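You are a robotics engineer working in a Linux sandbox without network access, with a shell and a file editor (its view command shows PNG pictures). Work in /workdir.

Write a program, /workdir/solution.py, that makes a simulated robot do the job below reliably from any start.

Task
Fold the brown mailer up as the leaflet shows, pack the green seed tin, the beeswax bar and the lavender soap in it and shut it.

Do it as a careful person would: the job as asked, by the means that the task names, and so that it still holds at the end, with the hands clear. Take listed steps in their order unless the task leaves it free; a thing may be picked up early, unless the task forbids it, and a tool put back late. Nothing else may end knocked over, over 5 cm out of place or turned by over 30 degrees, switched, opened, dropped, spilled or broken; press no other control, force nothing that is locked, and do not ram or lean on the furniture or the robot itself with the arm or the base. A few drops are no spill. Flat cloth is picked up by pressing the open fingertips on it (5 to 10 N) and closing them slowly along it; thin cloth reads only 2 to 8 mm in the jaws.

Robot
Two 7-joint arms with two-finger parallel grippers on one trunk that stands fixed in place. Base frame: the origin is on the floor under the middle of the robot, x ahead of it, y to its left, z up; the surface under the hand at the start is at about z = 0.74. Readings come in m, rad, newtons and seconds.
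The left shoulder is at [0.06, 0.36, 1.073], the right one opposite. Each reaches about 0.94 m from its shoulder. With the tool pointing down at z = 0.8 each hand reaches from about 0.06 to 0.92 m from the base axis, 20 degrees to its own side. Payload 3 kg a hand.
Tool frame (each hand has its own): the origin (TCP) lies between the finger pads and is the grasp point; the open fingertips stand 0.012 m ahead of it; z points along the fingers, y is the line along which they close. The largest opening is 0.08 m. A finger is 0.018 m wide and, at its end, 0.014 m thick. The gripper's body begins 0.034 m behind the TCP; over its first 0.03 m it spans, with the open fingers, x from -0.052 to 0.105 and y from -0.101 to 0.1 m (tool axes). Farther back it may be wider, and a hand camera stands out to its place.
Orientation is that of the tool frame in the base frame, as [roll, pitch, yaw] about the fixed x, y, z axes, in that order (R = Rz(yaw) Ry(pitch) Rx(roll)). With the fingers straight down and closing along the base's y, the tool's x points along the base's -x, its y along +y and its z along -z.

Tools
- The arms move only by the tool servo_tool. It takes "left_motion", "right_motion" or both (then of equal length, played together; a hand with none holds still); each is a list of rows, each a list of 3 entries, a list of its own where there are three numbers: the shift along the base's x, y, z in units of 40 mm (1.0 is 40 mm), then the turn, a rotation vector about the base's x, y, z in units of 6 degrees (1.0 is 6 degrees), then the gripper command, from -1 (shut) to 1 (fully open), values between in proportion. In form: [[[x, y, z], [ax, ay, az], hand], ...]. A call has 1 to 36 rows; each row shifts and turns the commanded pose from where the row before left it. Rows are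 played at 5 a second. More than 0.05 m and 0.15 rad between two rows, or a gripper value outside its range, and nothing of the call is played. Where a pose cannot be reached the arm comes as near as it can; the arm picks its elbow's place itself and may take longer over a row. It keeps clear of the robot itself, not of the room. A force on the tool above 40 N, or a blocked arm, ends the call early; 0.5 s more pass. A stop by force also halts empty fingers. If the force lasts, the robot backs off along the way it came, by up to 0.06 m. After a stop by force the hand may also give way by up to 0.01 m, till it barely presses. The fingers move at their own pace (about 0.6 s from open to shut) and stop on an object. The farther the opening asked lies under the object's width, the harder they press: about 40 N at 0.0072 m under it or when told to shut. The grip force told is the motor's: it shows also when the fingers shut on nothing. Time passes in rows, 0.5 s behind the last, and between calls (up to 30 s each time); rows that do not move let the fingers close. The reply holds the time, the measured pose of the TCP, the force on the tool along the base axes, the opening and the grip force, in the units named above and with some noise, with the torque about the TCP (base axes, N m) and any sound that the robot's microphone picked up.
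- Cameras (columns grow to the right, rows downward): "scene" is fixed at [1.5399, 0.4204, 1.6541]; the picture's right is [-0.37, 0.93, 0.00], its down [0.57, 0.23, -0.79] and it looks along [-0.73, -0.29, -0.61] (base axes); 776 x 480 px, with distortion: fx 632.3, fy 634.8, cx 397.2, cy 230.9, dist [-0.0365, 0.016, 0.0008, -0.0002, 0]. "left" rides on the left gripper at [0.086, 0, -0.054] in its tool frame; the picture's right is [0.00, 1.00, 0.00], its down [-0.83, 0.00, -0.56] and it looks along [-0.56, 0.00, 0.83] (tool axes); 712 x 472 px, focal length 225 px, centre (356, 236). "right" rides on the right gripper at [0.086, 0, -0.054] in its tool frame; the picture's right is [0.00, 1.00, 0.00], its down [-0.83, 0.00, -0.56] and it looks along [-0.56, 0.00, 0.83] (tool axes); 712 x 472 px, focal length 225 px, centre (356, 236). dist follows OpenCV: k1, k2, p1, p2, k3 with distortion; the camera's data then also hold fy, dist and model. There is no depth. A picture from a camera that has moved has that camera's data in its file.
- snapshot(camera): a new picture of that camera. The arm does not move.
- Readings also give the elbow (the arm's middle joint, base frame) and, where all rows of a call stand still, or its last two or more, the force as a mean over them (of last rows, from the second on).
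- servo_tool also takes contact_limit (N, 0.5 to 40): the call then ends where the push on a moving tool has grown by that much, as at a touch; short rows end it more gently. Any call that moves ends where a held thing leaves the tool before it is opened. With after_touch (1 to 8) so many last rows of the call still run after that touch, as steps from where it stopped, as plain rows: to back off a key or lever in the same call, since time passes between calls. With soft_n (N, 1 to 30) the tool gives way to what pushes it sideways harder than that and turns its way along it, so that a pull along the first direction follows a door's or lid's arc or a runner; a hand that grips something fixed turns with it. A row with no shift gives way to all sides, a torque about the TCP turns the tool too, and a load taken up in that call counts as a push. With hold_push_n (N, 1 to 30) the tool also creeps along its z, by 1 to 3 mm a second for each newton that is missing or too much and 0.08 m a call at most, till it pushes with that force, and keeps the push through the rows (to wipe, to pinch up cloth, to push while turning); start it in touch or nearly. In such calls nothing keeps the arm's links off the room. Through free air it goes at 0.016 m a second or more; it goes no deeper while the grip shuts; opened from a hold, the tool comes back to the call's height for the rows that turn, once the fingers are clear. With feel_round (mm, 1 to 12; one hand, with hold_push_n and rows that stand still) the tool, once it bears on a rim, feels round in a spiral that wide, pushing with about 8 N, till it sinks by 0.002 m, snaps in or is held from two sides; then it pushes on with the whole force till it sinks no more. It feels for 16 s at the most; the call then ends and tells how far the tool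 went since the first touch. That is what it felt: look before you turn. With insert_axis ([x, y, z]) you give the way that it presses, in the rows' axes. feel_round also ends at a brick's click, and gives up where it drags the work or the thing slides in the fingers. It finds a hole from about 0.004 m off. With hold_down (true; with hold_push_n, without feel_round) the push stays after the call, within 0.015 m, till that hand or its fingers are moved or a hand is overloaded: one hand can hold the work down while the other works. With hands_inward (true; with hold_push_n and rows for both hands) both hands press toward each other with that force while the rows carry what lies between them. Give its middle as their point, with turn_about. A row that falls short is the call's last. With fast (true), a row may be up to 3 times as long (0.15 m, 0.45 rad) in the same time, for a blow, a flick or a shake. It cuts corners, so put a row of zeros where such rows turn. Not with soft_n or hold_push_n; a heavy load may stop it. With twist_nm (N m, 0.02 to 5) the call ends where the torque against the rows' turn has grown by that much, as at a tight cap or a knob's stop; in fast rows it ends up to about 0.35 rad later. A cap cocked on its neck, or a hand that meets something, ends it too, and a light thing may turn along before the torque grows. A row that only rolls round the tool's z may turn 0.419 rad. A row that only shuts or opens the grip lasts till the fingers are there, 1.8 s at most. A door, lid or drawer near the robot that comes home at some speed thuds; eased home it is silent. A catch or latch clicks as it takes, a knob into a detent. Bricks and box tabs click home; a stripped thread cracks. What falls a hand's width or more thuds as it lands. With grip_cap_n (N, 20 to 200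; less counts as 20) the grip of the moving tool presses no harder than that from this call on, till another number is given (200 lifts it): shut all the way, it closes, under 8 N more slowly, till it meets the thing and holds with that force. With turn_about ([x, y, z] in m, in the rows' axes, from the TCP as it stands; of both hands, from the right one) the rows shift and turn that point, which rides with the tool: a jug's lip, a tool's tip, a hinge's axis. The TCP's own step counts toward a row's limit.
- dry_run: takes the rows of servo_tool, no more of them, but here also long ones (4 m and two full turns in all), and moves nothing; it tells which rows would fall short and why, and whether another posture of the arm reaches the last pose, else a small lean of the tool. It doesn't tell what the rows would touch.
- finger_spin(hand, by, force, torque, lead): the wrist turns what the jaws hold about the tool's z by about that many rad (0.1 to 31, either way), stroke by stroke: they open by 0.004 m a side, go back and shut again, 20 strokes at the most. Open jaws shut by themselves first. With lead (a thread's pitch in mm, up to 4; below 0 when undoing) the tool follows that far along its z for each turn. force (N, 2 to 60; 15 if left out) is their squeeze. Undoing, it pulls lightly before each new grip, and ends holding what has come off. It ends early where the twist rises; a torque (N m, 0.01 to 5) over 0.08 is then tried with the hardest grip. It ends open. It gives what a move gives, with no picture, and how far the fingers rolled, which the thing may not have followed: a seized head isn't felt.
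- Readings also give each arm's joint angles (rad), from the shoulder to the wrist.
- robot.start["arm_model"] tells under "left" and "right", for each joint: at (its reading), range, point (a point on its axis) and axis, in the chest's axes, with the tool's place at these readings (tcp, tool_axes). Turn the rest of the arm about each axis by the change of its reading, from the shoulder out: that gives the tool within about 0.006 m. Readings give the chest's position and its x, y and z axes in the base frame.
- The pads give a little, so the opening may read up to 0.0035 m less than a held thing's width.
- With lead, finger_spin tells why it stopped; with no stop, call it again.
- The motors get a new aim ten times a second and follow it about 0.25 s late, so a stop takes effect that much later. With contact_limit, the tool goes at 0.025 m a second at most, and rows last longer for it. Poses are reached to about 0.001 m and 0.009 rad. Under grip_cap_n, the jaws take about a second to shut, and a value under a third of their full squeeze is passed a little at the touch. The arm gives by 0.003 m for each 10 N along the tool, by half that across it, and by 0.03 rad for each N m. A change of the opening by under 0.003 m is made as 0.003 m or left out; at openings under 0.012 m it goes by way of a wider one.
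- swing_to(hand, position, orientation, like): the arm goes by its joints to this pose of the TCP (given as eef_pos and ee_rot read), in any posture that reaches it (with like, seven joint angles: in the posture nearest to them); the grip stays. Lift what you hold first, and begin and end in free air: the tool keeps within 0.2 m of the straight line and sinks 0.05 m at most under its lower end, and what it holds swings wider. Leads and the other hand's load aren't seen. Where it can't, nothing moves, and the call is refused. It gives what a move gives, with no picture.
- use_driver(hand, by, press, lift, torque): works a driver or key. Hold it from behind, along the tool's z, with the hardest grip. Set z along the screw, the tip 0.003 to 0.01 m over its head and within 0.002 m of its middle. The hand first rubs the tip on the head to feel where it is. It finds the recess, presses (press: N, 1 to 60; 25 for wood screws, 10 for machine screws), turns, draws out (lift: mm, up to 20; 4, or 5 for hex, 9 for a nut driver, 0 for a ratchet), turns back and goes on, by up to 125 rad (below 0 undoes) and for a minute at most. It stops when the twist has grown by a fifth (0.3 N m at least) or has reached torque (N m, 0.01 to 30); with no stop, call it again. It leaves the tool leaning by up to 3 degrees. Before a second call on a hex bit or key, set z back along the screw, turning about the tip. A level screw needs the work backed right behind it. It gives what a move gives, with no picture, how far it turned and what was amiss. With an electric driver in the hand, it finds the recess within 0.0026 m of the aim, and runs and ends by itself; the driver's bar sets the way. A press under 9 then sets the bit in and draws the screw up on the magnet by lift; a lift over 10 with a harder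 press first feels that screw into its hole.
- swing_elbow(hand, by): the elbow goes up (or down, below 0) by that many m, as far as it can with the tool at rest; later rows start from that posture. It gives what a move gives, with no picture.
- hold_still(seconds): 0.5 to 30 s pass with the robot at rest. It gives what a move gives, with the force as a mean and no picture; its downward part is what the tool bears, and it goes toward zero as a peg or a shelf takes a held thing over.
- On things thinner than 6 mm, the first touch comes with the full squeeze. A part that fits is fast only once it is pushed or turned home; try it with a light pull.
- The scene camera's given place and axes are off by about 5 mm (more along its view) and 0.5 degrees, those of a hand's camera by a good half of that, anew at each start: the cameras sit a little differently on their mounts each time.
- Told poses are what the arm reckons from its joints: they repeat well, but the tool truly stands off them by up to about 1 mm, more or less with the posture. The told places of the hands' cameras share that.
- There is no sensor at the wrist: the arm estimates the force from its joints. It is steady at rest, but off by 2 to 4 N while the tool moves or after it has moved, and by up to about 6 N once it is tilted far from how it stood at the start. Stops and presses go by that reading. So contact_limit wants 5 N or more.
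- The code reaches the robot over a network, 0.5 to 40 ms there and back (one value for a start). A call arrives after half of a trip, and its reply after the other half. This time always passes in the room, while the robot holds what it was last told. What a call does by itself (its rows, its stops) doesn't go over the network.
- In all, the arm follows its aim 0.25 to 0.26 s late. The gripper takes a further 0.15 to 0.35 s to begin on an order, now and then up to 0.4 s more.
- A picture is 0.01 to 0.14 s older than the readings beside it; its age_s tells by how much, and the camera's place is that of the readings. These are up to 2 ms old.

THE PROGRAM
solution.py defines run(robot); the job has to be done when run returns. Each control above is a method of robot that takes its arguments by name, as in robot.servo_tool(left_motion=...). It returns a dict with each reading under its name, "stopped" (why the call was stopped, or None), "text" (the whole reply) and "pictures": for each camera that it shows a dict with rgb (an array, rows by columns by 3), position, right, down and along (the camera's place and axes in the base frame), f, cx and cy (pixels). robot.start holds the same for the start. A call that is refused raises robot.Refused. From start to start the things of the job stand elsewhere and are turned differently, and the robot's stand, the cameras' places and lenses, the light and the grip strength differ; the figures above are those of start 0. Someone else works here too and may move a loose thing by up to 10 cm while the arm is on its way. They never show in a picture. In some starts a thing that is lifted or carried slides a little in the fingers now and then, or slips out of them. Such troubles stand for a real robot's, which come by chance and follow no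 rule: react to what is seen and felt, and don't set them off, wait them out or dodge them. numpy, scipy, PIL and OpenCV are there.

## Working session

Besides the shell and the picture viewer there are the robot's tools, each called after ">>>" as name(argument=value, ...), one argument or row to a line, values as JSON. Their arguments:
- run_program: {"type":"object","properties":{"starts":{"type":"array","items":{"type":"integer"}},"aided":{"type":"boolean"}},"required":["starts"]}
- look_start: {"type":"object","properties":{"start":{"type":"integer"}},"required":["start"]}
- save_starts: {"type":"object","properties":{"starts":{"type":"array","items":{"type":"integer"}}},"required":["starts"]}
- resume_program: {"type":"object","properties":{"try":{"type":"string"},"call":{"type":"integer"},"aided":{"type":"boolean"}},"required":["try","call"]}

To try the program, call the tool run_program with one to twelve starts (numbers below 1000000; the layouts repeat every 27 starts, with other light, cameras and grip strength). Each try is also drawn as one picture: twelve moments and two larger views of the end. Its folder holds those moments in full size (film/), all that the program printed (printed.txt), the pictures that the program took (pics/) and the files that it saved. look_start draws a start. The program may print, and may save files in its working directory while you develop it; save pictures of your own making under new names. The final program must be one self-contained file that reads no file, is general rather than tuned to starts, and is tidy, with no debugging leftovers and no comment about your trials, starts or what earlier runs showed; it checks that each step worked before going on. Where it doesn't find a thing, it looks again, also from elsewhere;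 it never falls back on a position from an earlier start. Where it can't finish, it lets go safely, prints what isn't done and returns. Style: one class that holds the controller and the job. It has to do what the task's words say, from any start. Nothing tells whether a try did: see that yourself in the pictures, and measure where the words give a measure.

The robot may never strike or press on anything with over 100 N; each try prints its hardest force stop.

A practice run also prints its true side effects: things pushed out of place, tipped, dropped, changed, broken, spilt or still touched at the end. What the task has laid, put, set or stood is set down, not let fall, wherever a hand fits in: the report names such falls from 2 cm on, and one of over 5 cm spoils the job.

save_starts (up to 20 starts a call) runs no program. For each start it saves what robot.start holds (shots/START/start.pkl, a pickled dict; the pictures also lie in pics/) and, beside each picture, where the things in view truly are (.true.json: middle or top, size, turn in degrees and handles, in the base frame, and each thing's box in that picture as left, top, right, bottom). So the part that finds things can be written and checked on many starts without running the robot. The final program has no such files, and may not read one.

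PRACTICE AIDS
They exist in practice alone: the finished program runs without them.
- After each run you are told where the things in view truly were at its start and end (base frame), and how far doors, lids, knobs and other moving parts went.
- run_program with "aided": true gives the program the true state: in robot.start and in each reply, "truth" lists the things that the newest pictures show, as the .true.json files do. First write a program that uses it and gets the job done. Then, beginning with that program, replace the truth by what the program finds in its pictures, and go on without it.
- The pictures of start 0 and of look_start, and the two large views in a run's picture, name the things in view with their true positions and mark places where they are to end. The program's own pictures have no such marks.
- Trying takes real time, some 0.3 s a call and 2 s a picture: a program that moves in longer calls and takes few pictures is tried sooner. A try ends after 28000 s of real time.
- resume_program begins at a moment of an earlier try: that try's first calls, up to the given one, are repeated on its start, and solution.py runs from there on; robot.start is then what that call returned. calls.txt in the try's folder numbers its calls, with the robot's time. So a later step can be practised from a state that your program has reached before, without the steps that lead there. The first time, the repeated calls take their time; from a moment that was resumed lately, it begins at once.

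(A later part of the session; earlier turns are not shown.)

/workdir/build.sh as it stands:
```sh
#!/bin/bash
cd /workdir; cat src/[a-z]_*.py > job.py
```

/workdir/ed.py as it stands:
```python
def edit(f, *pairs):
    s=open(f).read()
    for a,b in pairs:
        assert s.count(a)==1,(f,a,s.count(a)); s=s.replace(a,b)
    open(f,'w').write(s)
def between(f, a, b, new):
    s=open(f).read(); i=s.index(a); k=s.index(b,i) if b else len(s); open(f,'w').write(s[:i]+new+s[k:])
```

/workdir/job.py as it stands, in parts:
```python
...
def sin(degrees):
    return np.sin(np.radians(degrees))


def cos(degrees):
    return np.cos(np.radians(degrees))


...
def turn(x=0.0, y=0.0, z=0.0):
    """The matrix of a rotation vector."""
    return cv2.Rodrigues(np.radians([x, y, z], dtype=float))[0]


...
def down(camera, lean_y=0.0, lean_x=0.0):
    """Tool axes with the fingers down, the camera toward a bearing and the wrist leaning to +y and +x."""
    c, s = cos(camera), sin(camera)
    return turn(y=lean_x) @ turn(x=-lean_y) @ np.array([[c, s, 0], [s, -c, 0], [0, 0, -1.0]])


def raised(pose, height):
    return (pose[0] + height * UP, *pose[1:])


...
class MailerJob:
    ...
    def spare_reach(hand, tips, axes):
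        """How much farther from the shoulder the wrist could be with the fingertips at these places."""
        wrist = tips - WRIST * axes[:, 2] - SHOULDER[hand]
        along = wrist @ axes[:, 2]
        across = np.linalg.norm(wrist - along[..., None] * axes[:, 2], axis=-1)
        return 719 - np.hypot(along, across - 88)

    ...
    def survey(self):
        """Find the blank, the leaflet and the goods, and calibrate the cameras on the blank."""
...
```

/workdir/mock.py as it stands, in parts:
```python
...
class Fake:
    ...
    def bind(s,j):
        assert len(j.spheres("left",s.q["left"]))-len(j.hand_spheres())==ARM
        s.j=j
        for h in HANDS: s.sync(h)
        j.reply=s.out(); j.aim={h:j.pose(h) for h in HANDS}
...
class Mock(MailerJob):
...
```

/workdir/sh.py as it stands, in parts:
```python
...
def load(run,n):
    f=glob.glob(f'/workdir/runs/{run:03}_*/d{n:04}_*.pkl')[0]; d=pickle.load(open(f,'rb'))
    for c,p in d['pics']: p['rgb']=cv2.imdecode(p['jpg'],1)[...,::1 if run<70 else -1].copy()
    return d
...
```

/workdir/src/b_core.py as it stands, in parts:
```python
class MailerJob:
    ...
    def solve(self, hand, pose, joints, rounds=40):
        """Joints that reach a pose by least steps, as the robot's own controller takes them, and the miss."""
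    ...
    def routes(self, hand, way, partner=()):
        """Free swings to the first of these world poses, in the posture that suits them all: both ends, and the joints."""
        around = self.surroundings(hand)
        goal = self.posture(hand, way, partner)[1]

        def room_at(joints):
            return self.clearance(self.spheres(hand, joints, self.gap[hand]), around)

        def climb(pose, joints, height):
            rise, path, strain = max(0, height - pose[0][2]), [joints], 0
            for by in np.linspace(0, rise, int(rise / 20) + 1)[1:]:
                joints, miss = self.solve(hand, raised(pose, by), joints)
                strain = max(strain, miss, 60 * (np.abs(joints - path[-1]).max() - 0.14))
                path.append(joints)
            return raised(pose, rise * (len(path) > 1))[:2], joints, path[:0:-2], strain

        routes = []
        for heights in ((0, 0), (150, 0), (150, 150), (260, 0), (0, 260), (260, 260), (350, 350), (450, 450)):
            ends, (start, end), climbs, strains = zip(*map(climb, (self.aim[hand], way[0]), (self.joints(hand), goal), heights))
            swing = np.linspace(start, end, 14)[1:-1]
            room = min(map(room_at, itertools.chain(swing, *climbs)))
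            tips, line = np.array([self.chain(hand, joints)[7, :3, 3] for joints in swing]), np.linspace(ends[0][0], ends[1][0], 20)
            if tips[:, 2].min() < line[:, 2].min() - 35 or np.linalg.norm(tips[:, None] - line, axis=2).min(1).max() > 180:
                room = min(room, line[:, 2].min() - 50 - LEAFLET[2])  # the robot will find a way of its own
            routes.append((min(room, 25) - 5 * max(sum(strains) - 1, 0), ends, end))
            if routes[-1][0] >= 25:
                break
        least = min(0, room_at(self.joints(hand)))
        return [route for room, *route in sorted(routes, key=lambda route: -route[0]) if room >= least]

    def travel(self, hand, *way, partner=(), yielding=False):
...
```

```bash
cd /workdir && sed -n 255,325p src/f_fold.py && cat dev_tail.py && cat mkdev.sh sm.sh lg.sh
```

```text
        self.work("right", *way, step=4.5)
        self.wait(6)
        self.work("right", *map(bend, (120, 100, 80, 60)), bend(60, 90), step=10)
        self.expect({"front": 80})
        self.lift_off(70)
        self.park(*HANDS)
        self.look("front")

    def crease_back(self):
        """The lid is too limp to lift the back wall by, so hold that flat and swing the floor up instead."""
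        def swung(angle, lean):
            return np.array([60, 51.5 - 103 * cos(angle) + 34 * sin(lean), 1.5 + 103 * sin(angle) + 34 * cos(lean)]), down(0, lean)

        way = [swung(*values) for values in ((10, -4), (20, -2), (35, 0), (50, 2), (65, 3), (80, 4), (90, 5), (96, 6))]
        presser = np.array([-65.0, 84, 6]), down(90, 22)
        self.settle({"right": [swung(0, -4), way[-1]], "left": [presser]}, BLANK, 0)
        self.pin("left", *presser[0][:2], presser[1], 18, partner=way[1::2])
        self.take_hold("right", lambda: swung(0, -4), *way[1::2])
        stop = self.work("right", *way, step=8)
        if not stop:
            self.wait(10)
            stop = self.work("right", *way[-3:2:-1], step=8)
        if stop:
            raise RuntimeError(stop)
        self.lift_off(25)
        self.work("left", (np.array([-65, 130, 70]), presser[1]), (np.array([-65, 300, 90]), presser[1]))
        self.work("right", *way[2::-1], swung(0, -4), step=8)
        self.let_go("right", 40)
        self.expect({"front": 52, "back": 45})
        self.park(*HANDS)
        self.look("front", "back")

    def fold_walls(self):
        """Bend the back wall and then the front wall so far over that they spring back to upright."""
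        def back(angle, radius=47, lean=42):
            return self.on_wall(1, angle, radius, lean)

        def front(angle, radius=47, lean=42):
            return self.on_wall(-1, angle, radius, lean)

        leaning = down(-90, -22)
        holder = np.array([-10.0, -22, 14]), leaning
        outside = front(32, 70, 22)
        self.settle({"right": [(np.array([-10, -22, 3]), down(-90)), outside, front(90), front(150, 47, 35)],
                     "left": [back(8, 215), back(160, 47, 26)]}, BLANK, 0)
        under = [back(8, 215), back(10, 150), back(15, 110), back(25, 75)]
        self.pin("right", -10, -22, down(-90), 12, holder, outside, front(90), front(150), partner=[under[0], back(90), back(150)])
        self.press("right", 19, self.world(holder)[1])
        self.come("left", raised(under[0], 160), *under, back(90))
        self.work("left", *under)
        self.work("left", back(40, 55), *map(back, (55, 70, 85, 100, 115, 130, 138, 144, 150)), step=6)
        self.wait(2)
        self.lift_off(14)
        self.work("right", (np.array([-10, -55, 70]), leaning), (np.array([0, -105, 75]), leaning), outside, step=12)
        self.work("left", back(148, 47, 34), back(152, 47, 30), back(156, 47, 28), back(160, 47, 26), step=3, sweep=2.5)
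        self.wait(8)
        self.work("right", front(42, 55, 26), front(60, 47, 34), *map(front, (75, 90, 105, 120)), step=5, sweep=3)
        self.move([self.world(back(*values)) for values in ((152, 47, 32), (144, 47, 38), (136,))],
                  [self.world(front(*values)) for values in ((128,), (136,), (143, 47, 40))], step=5, sweep=3)
        self.work("right", front(149, 47, 37), front(153, 47, 35), step=5, sweep=3)
        self.wait(12)
        ease = ((130,), (110,), (90,), (70, 50, 34), (45, 65, 25))
        self.move([self.world(back(*values)) for values in ease], [self.world(front(*values)) for values in ease], step=10)
        self.move([self.world(back(30, 110, 35)), self.world(back(40, 200, 25))], [self.world(front(60, 110, 15))])
        self.expect({"front": 86, "back": 85, "lid": -17})
        self.expect({(ear, side): -11 for ear in ("front ear", "back ear") for side in (1, -1)})
        self.park(*HANDS)
        self.look("front", "back", "lid")

    # ------------------------------------------------------------------ ears and side walls



# ======================================================================= development harness
import builtins, pickle, time, os, traceback, glob
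np.set_printoptions(precision=1, suppress=True, linewidth=220)
NAMES = {"front": "front wall", "back": "back wall", "lid": "lid", "tuck": "tuck flap"}
for _s, _w in ((1, "right"), (-1, "left")):
    for _k, _n in (("front ear", "front ear"), ("back ear", "back ear"), ("outer", "outer wall"), ("top", "wall top"), ("inner", "inner wall"), ("wing", "lid wing")):
        NAMES[_k, _s] = f"{_w} {_n}"
SHORT = {k: "".join(w[0] for w in n.split()) if n != "lid" else n for k, n in NAMES.items()}
def log(*a):
    with open("log.txt", "a") as f: builtins.print(*a, file=f)
def where():
    f = sys._getframe(); o = []
    while f:
        if f.f_code.co_name in vars(MailerJob) and f.f_code.co_name not in ("move", "go", "work", "come", "attempt", "run", "shift", "snap", "track"): o.append(f"{f.f_code.co_name}:{f.f_lineno}")
        f = f.f_back
    return "<".join(o[:3])
class Proxy:
    def __init__(s, robot):
        s.r = robot; s.start = robot.start; s.Refused = robot.Refused; s.n = 0; s.T = {}; s.job = None; s.take(robot.start); s.pics = []
    def take(s, o):
        for t in o.get("truth") or []: s.T[t["name"]] = t
    def __getattr__(s, name):
        def call(**kw):
            try: o = getattr(s.r, name)(**kw)
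            except s.Refused as e:
                s.n += 1; log(s.n, "REFUSED", name, str(e)[:200], where()); raise
            s.n += 1; s.take(o); j = s.job
            if name == "snapshot": s.pics.append((kw["camera"], o["pictures"][kw["camera"]])); return o
            old, j.reply = j.reply, o
            hands = [h for h in HANDS if h + "_motion" in kw or kw.get("hand") == h or name == "servo_tool" and j.pressing == h and o["stopped"]] or HANDS
            txt = " | ".join(f"{h[0]} {j.local(j.pose(h)[0])} e{j.local(j.pose(h)[0]) - j.local(j.aim[h][0]) if name != 'swing_to' else ''} F{np.array(o[h + '_wrist_force']) @ turn(z=j.yaw)} g{j.opening(h):.1f}" for h in hands)
            j.reply = old
            extra = [l for l in o["text"].split("\n") if "heard" in l or "out of reach" in l]
            log(f"  {s.n} {o['clock']:.0f}s {where()} {txt} {s.brief()}", *extra, "STOP " + o["stopped"][:110] if o["stopped"] else "")
            return o
        return call
    last = {}
    def brief(s, full=False):
        if "brown mailer" not in s.T: return ""
        m = s.T["brown mailer"]; now = {SHORT[k]: s.T["brown mailer " + n]["now"] for k, n in NAMES.items() if "brown mailer " + n in s.T}
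        now.update(x=m["centre"][0] * 1000, y=m["centre"][1] * 1000, yaw=m["yaw"], tilt=m["tilt"])
        ch = {k: v for k, v in now.items() if abs(v - s.last.get(k, 0)) > 1.4 or full and abs(v) > 1.4}; s.last = {**s.last, **ch}
        return " ".join(f"{k}={v:.0f}" for k, v in ch.items())
class Dev(MailerJob):
    def true_state(s):
        T = s.robot.T; st = s.state.copy()
        if "brown mailer" in T:
            m = T["brown mailer"]; st[:3] = *np.array(m["centre"][:2]) * 1000, s.yaw + wrap(m["yaw"] - s.yaw)
            piv = [(T["brown mailer " + NAMES[k]]["pivot"], PANELS[k][1]) for k in ("front", "back", ("outer", 1), ("outer", -1)) if "brown mailer " + NAMES[k] in T]
            if len(piv) == 4 and m["tilt"] < 2:
                W, L = (np.array([p[i][:2] for p in piv], float) for i in (0, 1)); W *= 1000
                st[:2] = (W.mean(0) * 4 + st[:2]) / 5; W -= W.mean(0)
                st[2] += 0.6 * wrap(np.degrees(np.arctan2((L[:, 0] * W[:, 1] - L[:, 1] * W[:, 0]).sum(), (L * W).sum())) - st[2])
        for i, k in enumerate(CREASES):
            if "brown mailer " + NAMES[k] in T: st[3 + i] = T["brown mailer " + NAMES[k]]["now"]
        return st
    def dump(s, kind, **more):
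        r = s.robot; pics, r.pics = r.pics, []
        keep = {k: v for k, v in s.reply.items() if k.startswith(("left", "right"))}
        for _, p in pics: p["jpg"] = cv2.imencode(".jpg", p["rgb"][..., ::-1], [1, 98, cv2.IMWRITE_JPEG_SAMPLING_FACTOR, cv2.IMWRITE_JPEG_SAMPLING_FACTOR_444])[1]
        pickle.dump(dict(kind=kind, where=where(), pics=[(c, {k: v for k, v in p.items() if k != "rgb"}) for c, p in pics], reply=keep, state=s.state.copy(),
                         true=s.true_state(), T=dict(r.T), goods=dict(s.goods), locked=set(s.locked), certainty=s.certainty, held=s.held, mounts=dict(s.mounts), wood=dict(s.wood), **more), open(f"d{r.n + s.base:04}_{kind}.pkl", "wb"))
    def true_good(s, name):
        t = s.robot.T[name]; return np.array([t["centre"][0] * 1000, t["centre"][1] * 1000, t['foot_top_z'][0] * 1000 - TABLE]), t["yaw"]
    def view(s, camera, picture):
        v = super().view(camera, picture)
        if s.siding is None: s.surveyed.append((camera, picture, {k: v for k, v in s.reply.items() if k.startswith(("left", "right"))}))
        return v
    def calibrate(s, views):
        pickle.dump(dict(views=s.surveyed, state=s.state.copy(), true=s.true_state(), T=dict(s.robot.T)), open("survey.pkl", "wb")); s.robot.pics = []
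        super().calibrate(views); log("  CALIB", *s.mounts.values(), "err", (s.state - s.true_state())[:3], "scores", np.array([s.agreement([v], 0.8)[0] for v in views]))
    def good_err(s, name, seen):
        return f"ERR {seen[0] - s.true_good(name)[0]} {wrap(2 * (seen[1] - s.true_good(name)[1])) / 2:.0f} t{s.robot.T[name]['tilt']}" if name in s.robot.T else ""
    def seek_good(s, name, views):
        seen = super().seek_good(name, views); log(f"  {s.robot.n} SEEK {name} {seen[0]} {seen[1]:.0f} {s.good_err(name, seen)}")
        if s.siding is not None: s.dump("seek", name=name)
        return seen
    def plan_work(s):
        super().plan_work(); l = s.robot.T.get("mailer leaflet"); log("  PLAN", s.work_place, "from", s.state[:3], "leaflet", s.leaflet, *(("err", (s.leaflet[0] - np.array(l["centre"]) * 1000) @ turn(z=s.leaflet[1]) + (0, 96.5, 0)) if l and s.leaflet else ()))
    def track(s, views, creases):
        s.dump("look", creases=creases); was = s.state.copy(); true = s.true_state(); t = time.time()
        try: super().track(views, creases)
        finally:
            if "track" in TRUTH: s.state = true
            log(f"  {s.robot.n} LOOK {where()} {time.time() - t:.0f}s", [round(f[0]) for f in s.fits], f"moved {(s.state - was)[:3]}", " ".join(f"{SHORT[k]}={s.angle(k):.0f}" for k in creases if abs(s.angle(k)) > 3),
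                *(("ERR", (s.state - true)[:3], " ".join(f"{SHORT[k]}={e:.0f}" for k, e in zip(CREASES, (s.state - true)[3:]) if abs(e) > 3.5)) if s.robot.T else ()))
    def look_at_good(s, name, hand):
        was = dict(s.goods)
        try: d = super().look_at_good(name, hand)
        finally: s.dump("good", name=name, hand=hand, was=was)
        log(f"  {s.robot.n} GOOD {name} {s.goods[name][0]} {s.goods[name][1]:.0f} moved {d:.1f} {s.good_err(name, s.goods[name])}"); return d
    def recover(s, creases):
        try: super().recover(creases)
        except Exception as e: log("TROUBLE in recover", repr(e)[:200], "<".join(f"{f.name}:{f.lineno}" for f in traceback.extract_tb(e.__traceback__)[:0:-1])); raise
    def attempt(s, name, work, done, creases):
        s.index += 1
        if s.index < s.first: return True
        if s.index > LAST: return False
        keep = {k: v for k, v in vars(s).items() if k not in ("robot", "reply", "surveyed", "first", "base")}
        pickle.dump((keep, s.robot.T, s.robot.n + s.base), open(f"step{s.index:02}.pkl", "wb"))
        t = time.time(); log(f"== step {s.index} {name} at call {s.robot.n + s.base}")
        tries = [0]
        def logged():
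            tries[0] += 1
            if tries[0] > TRIES: raise SystemExit
            try: work()
            except Exception as e: log("TROUBLE", repr(e)[:200], "<".join(f"{f.name}:{f.lineno}" for f in traceback.extract_tb(e.__traceback__)[:0:-1])); raise
            finally: log(f"-- {name}: {s.robot.brief(True)} est {s.state}")
        try: ok = super().attempt(name, logged, done, creases)
        except SystemExit: ok = False
        log(f"== {'ok' if ok else 'FAILED'} {name} tries {tries[0]} real {time.time() - t:.0f}s"); return ok
import sys
def run(robot):
    p = Proxy(robot); j = Dev(p); p.job = j; j.surveyed = []; j.index = -1; j.first = 0; j.base = 0
    if RESUME:
        keep, T, j.base = pickle.load(open(f"/workdir/runs/{RESUME[0]}/step{RESUME[1]:02}.pkl", "rb")); vars(j).update(keep); p.T = {**T, **p.T}
        j.first, j.index = RESUME[1], -1; j.pressing = None; j.look()
    try: j.run()
    except Exception: log(traceback.format_exc()); raise
#!/bin/bash
# usage: mkdev.sh "truth parts" resume last tries
cd /workdir; ./build.sh; cat job.py dev_tail.py > solution.py
echo "TRUTH='${1}'.split(); RESUME=${2:-None}; LAST=${3:-99}; TRIES=${4:-4}" >> solution.py; python3 -c "import solution"
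#!/bin/bash
date; ./lg.sh 220 $1 | grep "^/\|^==\|^--\|TROUBLE\|STOP\|REFUSED\|heard\|PACKED" | grep -v "set_down.*as was asked" | sed 's/ est .*//; s/(the readings.*//; s/; the command.*//'
#!/bin/bash
d=$(ls -d /workdir/runs/* | sort -V | tail -1); [ -n "$2" ] && d=$(ls -d /workdir/runs/$2*); echo $d; sed 's/  */ /g; s/\[ /[/g; s/\. / /g; s/\.\]/]/g' $d/log.txt | cut -c1-${1:-200}
```

```bash
cd /workdir && cat src/c_see.py src/d_track.py
```

```text
    # ------------------------------------------------------------------ pictures

    def view(self, camera, picture):
        """A picture as two log chromas and log brightness, with its camera; the arms are blanked out."""
        light = np.log(cv2.GaussianBlur(picture["rgb"].astype(np.float32), (0, 0), 0.6) + 6)
        red, green, blue = cv2.split(light)
        view = {
            "camera": camera,
            "tone": cv2.merge([red - green, green - blue, green]),
            "place": np.array(picture["position"]) * 1000 - TABLE * UP,
            "axes": np.array([picture["right"], picture["down"], picture["along"]], float),
            "focal": np.array([picture["f"], picture.get("fy", picture["f"])]),
            "centre": np.array([picture["cx"], picture["cy"]]) - 0.5,
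            "dist": picture.get("dist", (0, 0, 0, 0, 0)),
        }
        place, axes = self.eye(view)
        arms = np.zeros(green.shape, np.uint8)
        ring = np.c_[cos(np.arange(0, 360, 30)), sin(np.arange(0, 360, 30))]
        for *middle, radius in np.vstack([self.spheres(hand, self.joints(hand), self.opening(hand)) for hand in HANDS]):
            ray, radius = middle - place, radius + 4
            depth = np.linalg.norm(ray)
            if ray @ axes[2] > radius:
                across = np.linalg.svd(ray[None])[2][1:] * radius / np.sqrt(1 - (radius / depth) ** 2)
                cv2.fillConvexPoly(arms, np.int32(self.project(view, middle + ring @ across)), 1)
        view["tone"][arms > 0] = np.nan
        return view

    def snap(self, *cameras):
        return [self.view(camera, self.heed(self.robot.snapshot(camera=camera))["pictures"][camera]) for camera in cameras]

    def eye(self, view):
        """Where the camera of a view truly stands and how it is turned, by its calibrated mount."""
        mount = self.mounts[view["camera"]]
        return view["place"] + mount[:3] @ view["axes"], turn(*mount[3:]) @ view["axes"]

    def project(self, view, points):
        place, axes = self.eye(view)
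        local = (points - place) @ axes.T
        x, y = np.moveaxis(local[..., :2] / np.maximum(local[..., 2:], 1e-3), -1, 0).clip(-3, 3)
        k1, k2, p1, p2, k3 = view["dist"]
        r = x * x + y * y
        radial = 1 + r * (k1 + r * (k2 + r * k3))
        bent = [x * radial + 2 * p1 * x * y + p2 * (r + 2 * x * x), y * radial + 2 * p2 * x * y + p1 * (r + 2 * y * y)]
        return np.stack(bent, -1) * view["focal"] + view["centre"]

    def scale(self, view, points):
        """Pixels per mm at world points."""
        place, axes = self.eye(view)
        return view["focal"][0] / np.maximum((points - place) @ axes[2], 20)[..., None]

    @staticmethod
    def sample(view, pixels):
        """The tones at a two-dimensional array of pixels; NaN outside the picture."""
        return cv2.remap(view["tone"], pixels.astype(np.float32), None, cv2.INTER_LINEAR, borderValue=(np.nan,) * 3)

    def plan_view(self, view, height=0.0):
        """The view laid flat on the level plane at this height."""
        return self.sample(view, self.project(view, PLANE + height * UP))

    @staticmethod
    def stencil(shapes, centre, yaw, shape=GRID.shape[:2], origin=GRID[0, 0]):
        """The cells that these outlines cover when they lie at centre, turned by yaw."""
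        mask = np.zeros(shape, np.uint8)
        for outline in shapes:
            cells = (np.array(outline, float) @ turn(z=yaw)[:2, :2].T + centre[:2] - origin) / CELL
            cv2.fillPoly(mask, [np.round(cells[:, ::-1] * 16).astype(np.int32)], 1, shift=4)
        return mask > 0

    @staticmethod
    def distance_to(mask):
        return cv2.distanceTransform((~mask).astype(np.uint8), cv2.DIST_L2, 5) * CELL

    @staticmethod
    def at(field, points):
        """The values of an orthophoto map at world points."""
        cells = np.round((points[..., :2] - GRID[0, 0]) / CELL).astype(int).clip(0, np.array(field.shape[:2]) - 1)
        return field[cells[..., 0], cells[..., 1]]

    @staticmethod
    def oblong(length, width, y=0.0):
        return [(sx * length / 2, y + sy * width / 2) for sx, sy in ((1, 1), (-1, 1), (-1, -1), (1, -1))]

    def match(self, layers, yaws, allowed):
        """The best place and turn of a pattern. Each layer is a map with the outlines it should fill and avoid."""
        reach = max(np.abs(outline).max() for _, inside, _ in layers for outline in inside) * 1.42
        half = int(reach / CELL)
        frame = dict(shape=(2 * half + 1,) * 2, origin=-half * CELL)
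        best = (-np.inf, None, None)
        for yaw in yaws:
            score = 0
            for field, inside, without in layers:
                kernel = self.stencil(inside, np.zeros(2), yaw, **frame) & ~self.stencil(without, np.zeros(2), yaw, **frame)
                score += cv2.filter2D(np.float32(field), -1, np.float32(kernel / kernel.sum()), borderType=cv2.BORDER_CONSTANT)
            cell = np.unravel_index(np.where(allowed, score, -9).argmax(), score.shape)
            if score[cell] / len(layers) > best[0]:
                best = (score[cell] / len(layers), np.append(GRID[cell], 0.0), yaw)
        return best

    # ------------------------------------------------------------------ the table and what stands on it

    def find_blank(self, views):
        """Search the whole table for the flat blank, which is lighter and yellower than the wood."""
        middle = np.linalg.norm(GRID - (600, 80), axis=2) < 350
        card, told = np.zeros((2, *GRID.shape[:2]))
        for view in views:
            tone = self.plan_view(view)
            brown = np.linalg.norm(tone[..., :2] - (0.2, 0.27), axis=2) < 0.17
            if (brown & middle).sum() > 1000:
                tan = (tone[..., 1] - tone[..., 0]) / 0.2 + tone[..., 2] / 0.8
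                card += np.where(brown, (2 * (tan - np.percentile(tan[brown & middle], 30)) - 0.5).clip(0, 1), 0)
                told += np.where(brown, 1, 0.2 * np.isfinite(tan))
        card /= np.maximum(told, 0.2)
        outlines = [panel[3] for panel in PANELS.values()]
        grown = [np.add(outline, shift) for outline in outlines for shift in self.oblong(36, 36)]
        score, centre, yaw = self.match([(card, outlines, []), (1 - card, grown, outlines)], range(-180, 180, 3),
                                        np.linalg.norm(GRID, axis=2) < 1000)
        if score < 0.62:
            return False
        self.state[:3] = *centre[:2], yaw
        return True

    def map_table(self, views):
        """Find the table top, the leaflet and whatever else stands on it."""
        blank = self.distance_to(self.footprint())
        around = (blank > 10) & (blank < 70)
        tones = [self.plan_view(view) for view in views]
        for camera in self.wood:
            seen = np.vstack([tone[around] for view, tone in zip(views, tones) if view["camera"] == camera])
            self.wood[camera] = np.nanmedian(seen, 0) if np.isfinite(seen).any() else self.wood[camera]
        tones = np.array([cv2.GaussianBlur(tone, (3, 3), 0) - self.wood[view["camera"]] for view, tone in zip(views, tones)])
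        wood = (np.abs(tones[..., :2]).max(-1) < 0.09) & (np.abs(tones[..., 2] + 0.15) < 0.65)
        self.bare = self.share(wood, tones)
        clear, top = (cv2.morphologyEx(np.uint8((wood.sum(0) >= 2) & (self.bare > least) | (blank < 8)), cv2.MORPH_OPEN, np.ones((7, 7), np.uint8))
                      for least in (0.4, 0.7))
        parts = cv2.connectedComponents(top)[1]
        top = (parts == self.at(parts, self.centre)) & (blank > 10)
        broad = np.outer(*[counts > 0.2 * counts.max() for counts in (top.sum(1), top.sum(0))])
        cells = np.argwhere(top & broad)[:, ::-1].astype(np.int32)
        table = cv2.fillConvexPoly(np.zeros(top.shape, np.uint8), cv2.convexHull(cells), 1) > 0
        self.support = self.distance_to(~table)
        self.find_leaflet(views, (blank < 350) & table)
        return table & (clear == 0)

    def map_clutter(self, covered):
        """Whatever covers the table is clutter, unless it is one of the goods or the leaflet hides it."""
        width = LEAFLET[0] / 2
        for name, (centre, yaw) in self.goods.items():
            covered &= ~self.stencil([self.oblong(*np.add(GOODS[name][0][:2], 44))], centre, yaw)
        if self.leaflet:
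            covered &= ~self.stencil([[(-width - 20, -25), (width + 20, -25), (width + 500, 400), (-width - 500, 400)]], *self.leaflet)
        covered = cv2.morphologyEx(np.uint8(covered & (self.support > 12)), cv2.MORPH_OPEN, np.ones((7, 7), np.uint8))
        self.clutter = self.distance_to(covered > 0)

    def find_leaflet(self, views, allowed):
        """Match the leaflet's white border along its foot, sides and top; it leans away from its foot."""
        def white(height):
            tones = np.array([self.plan_view(view, height) - self.wood[view["camera"]] for view in views])
            return self.share(self.pale(tones), tones)

        width, depth, height = LEAFLET
        foot, waist, head = white(6), white(height / 3), white(height - 10)
        inner, outer = ([self.oblong(width + more, 10, depth / 3)] for more in (-20, 40))
        sheet = [self.oblong(width, 10, depth / 3)]
        layers = [(foot, [self.oblong(width, 8, 5)], []), (1 - foot, [self.oblong(width, 12, -10)], []),
                  (self.bare, [self.oblong(width, 12, -12)], []), (head, [self.oblong(width, 8, depth - 8)], []),
                  (waist, sheet, inner), (1 - waist, outer, [self.oblong(width + 8, 14, depth / 3)])]
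        score, centre, yaw = self.match(layers, range(-180, 180, 2), allowed)
        self.leaflet = (centre, yaw) if score > 0.55 else None

    @staticmethod
    def share(test, tones):
        """Of the views that show each cell, the share in which it passes a test."""
        return test.sum(0) / np.maximum(np.isfinite(tones[..., 0]).sum(0), 1)

    @staticmethod
    def pale(tones):
        return (tones[..., 0] + tones[..., 1] < -0.22) & (tones[..., 2] > 0.15)

    @staticmethod
    def coloured(tones, name):
        """Where tones, taken against the table's, have the colour of one of the goods."""
        _, chroma, least, _ = GOODS[name]
        strength = tones[..., chroma] / least
        return (strength > 1) & (np.abs(tones[..., 1 - chroma]) < 0.15 + 0.12 * strength) & (tones[..., 2] > -1.2)

    def find_good(self, name, views, allowed):
        """Search these views for one of the goods: its colour, in its shape, amid table or card."""
        length, width, height = GOODS[name][0]
        tones = np.array([self.plan_view(view, height) - self.wood[view["camera"]] for view in views])
        whole = self.oblong(length, width)
        band = [self.oblong(26, width + 4)] if name == "beeswax bar" else []
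        layers = [(self.share(self.coloured(tones, name), tones), [whole], band)] * 2
        layers += [(self.share(np.abs(tones[..., :2]).max(-1) < 0.13, tones),
                    [self.oblong(length + 44, width + 44)], [self.oblong(length + 20, width + 20)])]
        if band:
            layers += [(self.share(self.pale(tones), tones), [self.oblong(18, width - 8)], [])]
        score, centre, yaw = self.match(layers, range(0, 180, 6), allowed)
        return (centre, yaw) if score > 0.55 else None

    def fit_good(self, name, views, centre, yaw):
        """Fit the outline of one of the goods, a block with rounded edges, to its colour; None where it is not there."""
        (length, width, height), *_, foot = GOODS[name]
        corners = np.array([(*corner, z) for corner in self.oblong(length - 2 * RR, width - 2 * RR) for z in (foot + RR, height - RR)])
        ways = np.array([cos(np.arange(0, 360, 15)), sin(np.arange(0, 360, 15))])
        seen = []
        for view in views:
            body, near = (self.project(view, (corners * grown) @ turn(z=yaw).T + centre) for grown in (1, (1.6, 1.9, 1)))
            shape = view["tone"].shape[:2]
            if near.min() < -20 or (near.max(0) > np.add(shape[::-1], 20)).any():
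                continue
            body, near = (cv2.fillConvexPoly(np.zeros(shape, np.uint8), cv2.convexHull(np.int32(hull)), 1) for hull in (body, near))
            blobs = cv2.connectedComponents(cv2.medianBlur(near & self.coloured(view["tone"] - self.wood[view["camera"]], name), 3))[1]
            mask = (blobs > 0) & (np.bincount(blobs.ravel(), body.ravel()) > 0.02 * body.sum())[blobs]
            if mask.sum() > 0.09 * near.sum():
                seen.append((view, (np.argwhere(mask)[:, ::-1] @ ways).max(0)))
        if not seen:
            return None

        def misses(place):
            body = corners @ turn(z=place[2]).T + (*place[:2], centre[2])
            return np.concatenate([(self.project(view, body) @ ways + RR * self.scale(view, body)).max(0) - extent for view, extent in seen])

        fit = least_squares(misses, (*centre[:2], yaw), loss="soft_l1")
        return np.array([*fit.x[:2], centre[2]]), fit.x[2]

    # ------------------------------------------------------------------ following the mailer

    def in_sight(self, view, points):
        """Which of these world points the card does not hide from a camera."""
        eye = self.eye(view)[0]
        clear = np.ones(len(points), bool)
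        for name, (spin, shift) in self.folded().items():
            start, end = (points - shift) @ spin, (eye - shift) @ spin
            share = ((3 * (end[2] > 1.5) - start[:, 2]) / (end[2] - start[:, 2]))[:, None]
            hit = start[:, :2] + share * (end[:2] - start[:, :2])
            clear &= (np.abs(share[:, 0] - 0.5) > 0.5) | (hit @ BOUNDS[name][:, :2].T > BOUNDS[name][:, 2]).any(1)
        return clear

    def outline(self, view, points, ahead):
        """Where edges lie in a view: pixels, pixels per mm along them, their normals and pixels per mm across."""
        pixels = self.project(view, points)
        along = self.project(view, ahead) - pixels
        normals = along[..., ::-1] * (1, -1) / (np.linalg.norm(along, axis=-1, keepdims=True) + 1e-9)
        return pixels, along, normals, self.scale(view, points)

    def contrast(self, view, pixels, step):
        """How clearly, from 0 to 1, a view shows a change across these pixels; NaN where it shows nothing."""
        change = (self.sample(view, pixels + step) - self.sample(view, pixels - step)) ** 2 @ np.float32([CW, CW, 1])
        return change / (change + C0 ** 2)

    def fit(self, views, unsure, scales, learn=False):
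        """Draw the model's edges onto those in the views, given how unsure its place and then its creases are.

        With learn, the cameras' mounts are fitted too, against what all earlier views have told of them.
        """
        unknowns = [(self.state, index) for index in range(len(unsure))]
        unknowns += list(itertools.product(self.mounts.values(), range(6))) * learn
        stiffness = block_diag(np.diag(1 / np.square(unsure)), *[self.certainty] * learn)
        moved = np.zeros(len(unknowns))
        offsets, taps = np.linspace(-3, 3, 25), np.linspace(-6, 6, 5)
        for scale in scales:
            points, ahead, beside = self.rims()
            seen = [self.in_sight(view, beside) for view in views]
            lines = [self.outline(view, points[mask], ahead[mask]) for view, mask in zip(views, seen)]
            profiles, widths, rates = [], [], []
            for view, (pixels, along, normals, size) in zip(views, lines):
                width = np.hypot(scale * size, W0)
                grid = pixels[:, None, None] + (normals * width)[:, None, None] * offsets[:, None, None] + along[:, None, None] * taps[:, None]
                step = (normals * np.maximum(ST, width / 3))[:, None]
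                profiles.append(self.contrast(view, grid.reshape(len(grid), -1, 2), step).reshape(grid.shape[:3]).mean(2))
                widths.append(width[:, 0])
            for array, index in unknowns:
                array[index] += 0.1
                nudged = self.rims()[0]
                rates.append(np.concatenate([((self.project(view, nudged[mask]) - line[0]) * line[2]).sum(1)
                                             for view, mask, line in zip(views, seen, lines)]) / 0.1)
                array[index] -= 0.1
            profiles, rates = np.vstack(profiles), np.array(rates).T / np.concatenate(widths)[:, None]
            shown = np.isfinite(profiles).all(1)
            profiles, rates, change = profiles[shown] ** PW, rates[shown], np.zeros(len(unknowns))
            for _ in range(IT):
                pull = profiles * np.exp(-(offsets - (rates @ change)[:, None]) ** 2 / 2)
                trust = DW / (pull.sum(1) + OUT)
                spread = np.linalg.inv((rates.T * trust * pull.sum(1)) @ rates + stiffness)
                change = spread @ (rates.T @ (trust * (pull @ offsets)) - stiffness @ moved)
            moved += change
            for (array, index), amount in zip(unknowns, change):
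                array[index] += amount
        if learn:
            self.certainty = np.linalg.inv(spread[len(unsure):, len(unsure):])

    def calibrate(self, views):
        """Find how the cameras sit on their mounts, from their views of the flat blank."""
        self.mounts = {camera: np.zeros(6) for camera in self.mounts}
        self.certainty = np.diag(1 / np.repeat([5, 0.5, 3, 0.3, 3, 0.3], 3) ** 2)
        self.fit(views, (20, 20, 20), (8, 5, 3, 2, 1, 0.6, 0.6), learn=True)

    def agreement(self, views, scale, shifts=np.zeros((1, 3)), every=1):
        """How well the model's edges lie on edges of plain surfaces in the views, for each of these shifts of the mailer."""
        points, ahead, beside = self.rims()[:, ::every]
        score = np.zeros(len(shifts))
        for view in views:
            seen = self.in_sight(view, beside)
            if seen.any():
                pixels, _, normals, size = self.outline(view, points[seen] + shifts[:, None], ahead[seen] + shifts[:, None])
                step = normals * np.hypot(scale * size, 1)
                inward = np.sign(((self.project(view, points[seen]) - self.project(view, beside[seen])) * normals).sum(2, keepdims=True))
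                within = self.contrast(view, pixels + inward * (2 * step + IN * size * normals), step)
                score += np.nansum(self.contrast(view, pixels, step) - np.fmax(TX * within, BASE), 1)
        return score * every

    def search(self, views, reach, swing, step):
        """The likeliest places and turns of the mailer, within so many mm and degrees of what is expected."""
        steps = np.arange(-reach, reach + 1, step)
        shifts = np.array([(x, y, 0.0) for x in steps for y in steps if np.hypot(x, y) <= reach + step])
        expected, found = self.state.copy(), []
        for by in np.arange(-swing, swing + 1, step / 2):
            self.state[2] = expected[2] + by
            scores = self.agreement(views, 0.7 * step, shifts, step - 1)
            found += [(scores[index], np.append(expected[:2] + shifts[index, :2], self.yaw)) for index in np.argsort(-scores)[:3]]
        self.state[:] = expected
        places = []
        for _, place in sorted(found, key=lambda option: -option[0]):
            if all(np.linalg.norm((place - other) * (1, 1, 2)) > 2.5 * step for other in places):
                places.append(place)
        return places[:2]

    def track(self, views, creases):
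        """Fit the model to these views from several guesses, and keep the best fit."""
        expected, places, fits = self.state.copy(), [], []
        unsure = [15, 15, 15] + [0.05 if crease in self.locked else 10 if crease in creases else UN for crease in CREASES]
        for place in [expected[:3], *self.search(views, 24, 8, 4), *self.search(views, 128, 40, 8)]:
            self.state[:] = *place, *expected[3:]
            self.fit(views, unsure[:3], (3, 1.5))
            if any(np.abs(self.state[:3] - other).max() < 1 for other in places):
                continue
            places.append(self.state[:3].copy())
            for crease in creases:
                was, scores = self.angle(crease), {}
                for angle in [was] if crease in self.locked else range(-32, 141, 4):
                    self.expect({crease: angle})
                    scores[angle] = self.agreement(views, 2)[0] - PR * min(abs(angle - was), 40)
                self.expect({crease: max(scores, key=scores.get)})
            self.fit(views, unsure, (2, 1, 0.6))
            fits.append((self.agreement(views, 0.8)[0], self.state.copy()))
        self.fits = fits
        score, self.state[:] = max(fits, key=lambda fit: fit[0])
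        if score < LOST:
            self.state[:] = expected
            raise RuntimeError("the mailer is not to be made out")
        self.fit(views, unsure, (0.6, 0.6), learn=True)

    def look(self, *creases):
        """Fit the mailer's place and creases to new pictures; the creases named may be far from what is expected."""
        self.track(self.snap("scene", *HANDS), creases)

    def look_from(self, x, y, apart, camera):
        """New views, with both hands high on either side of a place."""
        self.move(*[[(np.array([x, y + apart * SIDE[hand], 330]), down(camera * SIDE[hand]))] for hand in HANDS], step=40)
        return self.snap("scene", *HANDS)

    def seek_good(self, name, views):
        """Search the table for one of the goods, in these views and then from other places."""
        for lookout in (None, (420, 0, 200, 135), (640, 50, 180, 45), (400, 50, 330, 90), (380, 0, 180, 40)):
            if lookout:
                if min(tip[2] for tip, _ in self.aim.values()) < 320:
                    self.park(*HANDS)
                views = self.look_from(*lookout)
            found = self.find_good(name, views, self.support > 0)
            found = found and self.fit_good(name, views, *found)
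            if found:
                return found
        raise RuntimeError(f"the {name} is not to be seen")

    def look_at_good(self, name, hand):
        """Find one of the goods again. Returns how far its ends have moved, or the hand in search of it."""
        (was, were), tip = self.goods[name], self.aim[hand][0]
        views = self.snap(hand)
        seen = self.fit_good(name, views, was, were)
        if not seen or np.linalg.norm(seen[0] - was) > 8:
            seen = self.seek_good(name, views + self.snap("scene", OTHER[hand]))
        self.goods[name] = seen[0], were + wrap(2 * (seen[1] - were)) / 2
        return np.linalg.norm(seen[0] - was) + 30 * abs(sin(seen[1] - were)) + np.linalg.norm(self.aim[hand][0] - tip)
```

```bash
cd /workdir && cat > /tmp/e1.py <<'EOF'
from ed import *
edit('src/b_core.py',
('''            rise, path, strain = max(0, height - pose[0][2]), [joints], 0
            for by in np.linspace(0, rise, int(rise / 20) + 1)[1:]:
                joints, miss = self.solve(hand, raised(pose, by), joints)
                strain = max(strain, miss, 60 * (np.abs(joints - path[-1]).max() - 0.14))
                path.append(joints)
            return raised(pose, rise * (len(path) > 1))[:2], joints, path[:0:-2], strain
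''','''            path, strain, rise = [joints], 0, max(0, height - pose[0][2])
            for _ in range(int(rise / 20)):
                joints, miss = self.solve(hand, raised(pose, 20), joints)
                if miss > 1:
                    break
                strain = max(strain, np.abs(joints - path[-1]).max() - 0.14)
                pose = raised(pose, 20)
                path.append(joints)
            return pose[:2], path[-1], path[:0:-2], strain
'''),
('''            routes.append((min(room, 25) - 5 * max(sum(strains) - 1, 0), ends, end))
            if routes[-1][0] >= 25:
                break
        least = min(0, room_at(self.joints(hand)))
        return [route for room, *route in sorted(routes, key=lambda route: -route[0]) if room >= least]
''','''            routes.append((min(room, 25) - 100 * sum(strains), room, ends, end))
            if routes[-1][0] >= 25:
                break
        least = min(0, room_at(self.joints(hand)))
        return [route for _, room, *route in sorted(routes, key=lambda route: -route[0]) if room >= least]
'''))
EOF
python3 /tmp/e1.py && ./build.sh && (python3 mock.py -v 1 & python3 mock.py -v 25 -tcreas > /tmp/o25.txt; wait; cat /tmp/o25.txt | cut -c1-200)
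```

```text
 1 finding the things     [607. -30. 135.] c3 0s 
 1 making room            [607. -30. 135.] c42 4s 
 1 laying the blank out   [557. -35.   0.] c21 2s 
 1 raising the front wall [557. -35.   0.] c19 1s 
 1 creasing the back wall [557. -35.   0.] c24 1s 
 1 standing both walls up [557. -35.   0.] c22 1s 
 1 folding the ears in    [613.  61. -90.] c31 2s 
 1 folding the ears in    [613.  61. -90.] c21 1s 
 1 locking a side wall    [613.  61. -90.] c49 1s 
 1 locking a side wall    [613.  61. -90.] c39 0s 
 1 folding a wing         [613.  61. -90.] c19 1s 
 1 folding a wing         [613.  61. -90.] c19 1s 
 1 folding the tuck flap  [613.  61. -90.] c22 1s 
 1 packing the lavender s [613.  61. -90.] c18 0s 
 1 packing the green seed [613.  61. -90.] c17 0s 
 1 packing the beeswax ba [613.  61. -90.] c15 0s 
 1 shutting the lid       [560.  13.   0.] c38 1s 
 1 == calls 419 looks 55 robot 974s cpu 17s
25 finding the things     [589. 232.  22.] c3 0s 
25 making room            [589. 232.  22.] c45 5s 
25 laying the blank out   [567. 221.   0.] c18 1s 
25 raising the front wall [567. 221.   0.] c17 1s 
    r [ 507. -350.  315.] cam -111 lean 18 [  -9.  -28.   -1.  239.   35.  108. -149.] travel:515<park:542<settle:1227<crease_back:1379
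    l [567. 156. 107.] cam 0 lean 10 [  47.   36.   -6.  217.  -22.   69. -254.] travel:515<take_hold:1193<settle:1228<crease_back:1379
    l [567. 156. 107.] cam 0 lean 10 [  47.   36.   -6.  217.  -22.   69. -254.] travel:523<take_hold:1193<settle:1228<crease_back:1379
    l [567. 156.  72.] cam 0 lean 10 [  47.   44.   -6.  217.  -23.   62. -253.] take_hold:1195<settle:1228<crease_back:1379
    l [567. 162.  38.] cam 0 lean 10 [  47.   51.   -7.  216.  -24.   55. -252.] take_hold:1196<settle:1228<crease_back:1379
    l [567. 162.  38.] cam 0 lean 10 [  47.   51.   -7.  216.  -24.   55. -252.] take_hold:1198<settle:1228<crease_back:1379
    l [387. 162.  38.] cam 0 lean 10 [  65.   23.  -10.  268.  -38.   35. -222.] settle:1233<crease_back:1379
    l [387. 162.  38.] cam 0 lean 10 [  65.   23.  -10.  268.  -38.   35. -222.] let_go:468<settle:1239<crease_back:1379
    l [387. 154.  87.] cam 0 lean 10 [  64.    8.   -6.  269.  -30.   49. -228.] let_go:469<settle:1239<crease_back:1379
    l [387. 154.  87.] cam 0 lean 10 [  64.    8.   -6.  269.  -30.   49. -228.] let_go:470<settle:1239<crease_back:1379
    l [327. 421. 315.] cam 111 lean 18 [ -33.  -83.   -9.  279.   23.  131. -168.] travel:515<park:542<settle:1240<crease_back:1379
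    r [327.  21. 315.] cam -111 lean 18 [ 92. -36.  -1. 254.  28.  73. -50.] travel:515<park:542<settle:1240<crease_back:1379
    r [ 420. -480.  400.] cam -110 lean 0 [ -32.  -57.    0.  241.    0.  130. -154.] travel:515<travel:528<pin:1336<crease_back:1380
25 creasing the back wall [387. 221.   0.] c13 1s  FAIL no free way for the left hand travel:527<travel:529<pin:1336<crease_back:1380 NOTDONE
25 == calls 96 looks 17 robot 217s cpu 8s
```

```bash
cd /workdir && cat > /tmp/d1.py <<'EOF'
import sys; sys.path.insert(0,'/workdir')
from mock import *
import job
job.print=lambda *a:None
Fake.trace=(); Fake.step=''
for n in range(27):
    r=Fake(pickle.load(open(f'shots/{n%27}/start.pkl','rb'))); j=Mock(r); j.n=n%27; j.var=0; j.looks=0; j.verbose=0; r.bind(j)
    j.survey()
    place,yaw=j.work_place
    def swung(angle, lean):
        return np.array([60, 51.5 - 103 * cos(angle) + 34 * sin(lean), 1.5 + 103 * sin(angle) + 34 * cos(lean)]), down(0, lean)
    sp=[j.spare_reach('right',place+turn(z=yaw)@p[0],turn(z=yaw)@p[1]) for p in (swung(0,-4),swung(96,6))]
    print(n,'from',j.state[:3],'to',place,yaw,'leaflet',j.leaflet,'spare',np.array(sp))
EOF
python3 /tmp/d1.py
```

```text
0 from [638. -13. 174.] to [560. -13.   0.] 0 leaflet (array([ 487., -266.,    0.]), 177.0) spare [176.  97.]
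1 from [607. -30. 135.] to [560. -30.   0.] 0 leaflet (array([ 639., -283.,    0.]), 176.0) spare [183. 107.]
2 from [541. 109. 174.] to [560.  73.   0.] 0 leaflet (array([ 490., -226.,    0.]), -172.0) spare [133.  41.]
3 from [541. -34. -46.] to [560. -22.   0.] 0 leaflet (array([ 559., -255.,    0.]), -178.0) spare [180. 102.]
4 from [632. 202. -95.] to [644. 130.   0.] 0 leaflet (array([976., 170.,   0.]), -88) spare [ 33. -60.]
5 from [700.   3. 104.] to [560.   3.   0.] 0 leaflet (array([ 517., -273.,    0.]), -179.0) spare [169.  87.]
6 from [ 602.   33. -178.] to [560.  33.   0.] 0 leaflet (array([ 662., -246.,    0.]), -178.0) spare [154.  67.]
7 from [ 551.  177. -148.] to [560. 177.   0.] 0 leaflet (array([ 541., -121.,    0.]), 179.0) spare [ 72. -34.]
8 from [ 523.  143. -135.] to [560. 131.   0.] 0 leaflet (array([ 653., -164.,    0.]), 178.0) spare [100.   0.]
9 from [645.  33. 118.] to [560.  33.   0.] 0 leaflet (array([ 611., -266.,    0.]), -177.0) spare [154.  67.]
10 from [545. 191. 180.] to [560. 179.   0.] 0 leaflet (array([ 580., -117.,    0.]), -179.0) spare [ 71. -35.]
11 from [576. 144. 179.] to [560. 144.   0.] 0 leaflet (array([ 551., -132.,    0.]), 173.0) spare [93. -9.]
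12 from [650. 282. -72.] to [644. 126.   0.] 0 leaflet (array([976., 182.,   0.]), -88) spare [ 35. -57.]
13 from [ 588.   27. -146.] to [560.  27.   0.] 0 leaflet (array([ 633., -248.,    0.]), -175.0) spare [157.  71.]
14 from [621. -43. 172.] to [560. -43.   0.] 0 leaflet (array([ 642., -307.,    0.]), 174.0) spare [188. 115.]
15 from [627. 125.  64.] to [560. 125.   0.] 0 leaflet (array([685., -99.,   0.]), -171.0) spare [104.   4.]
16 from [590. 124. 162.] to [560. 124.   0.] 0 leaflet (array([ 544., -161.,    0.]), -176.0) spare [105.   5.]
17 from [487. -79.   6.] to [560.  -7.   0.] 0 leaflet (array([ 596., -233.,    0.]), -169.0) spare [173.  93.]
18 from [575.  44. 178.] to [560.  32.   0.] 0 leaflet (array([ 555., -262.,    0.]), 180.0) spare [155.  68.]
19 from [ 560.   90. -171.] to [560.  66.   0.] 0 leaflet (array([ 696., -230.,    0.]), -179.0) spare [137.  45.]
20 from [ 517.   49. -123.] to [560.  49.   0.] 0 leaflet (array([ 632., -237.,    0.]), -172.0) spare [146.  57.]
21 from [640. -21.  88.] to [560. -21.   0.] 0 leaflet (array([ 619., -300.,    0.]), -172.0) spare [179. 101.]
22 from [560. -15. 165.] to [560. -15.   0.] 0 leaflet (array([ 561., -287.,    0.]), 175.0) spare [177.  98.]
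23 from [ 608. -101.  150.] to [ 560. -101.    0.] 0 leaflet (array([ 693., -323.,    0.]), -166.0) spare [209. 147.]
24 from [573. -50.  29.] to [548.  -2.   0.] 0 leaflet (array([ 551., -233.,    0.]), -169.0) spare [181.  99.]
25 from [589. 232.  22.] to [560. 220.   0.] 0 leaflet (array([597., -18.,   0.]), -177.0) spare [ 44. -66.]
26 from [545. 109. 176.] to [560.  97.   0.] 0 leaflet (array([ 533., -203.,    0.]), -176.0) spare [120.  24.]
```

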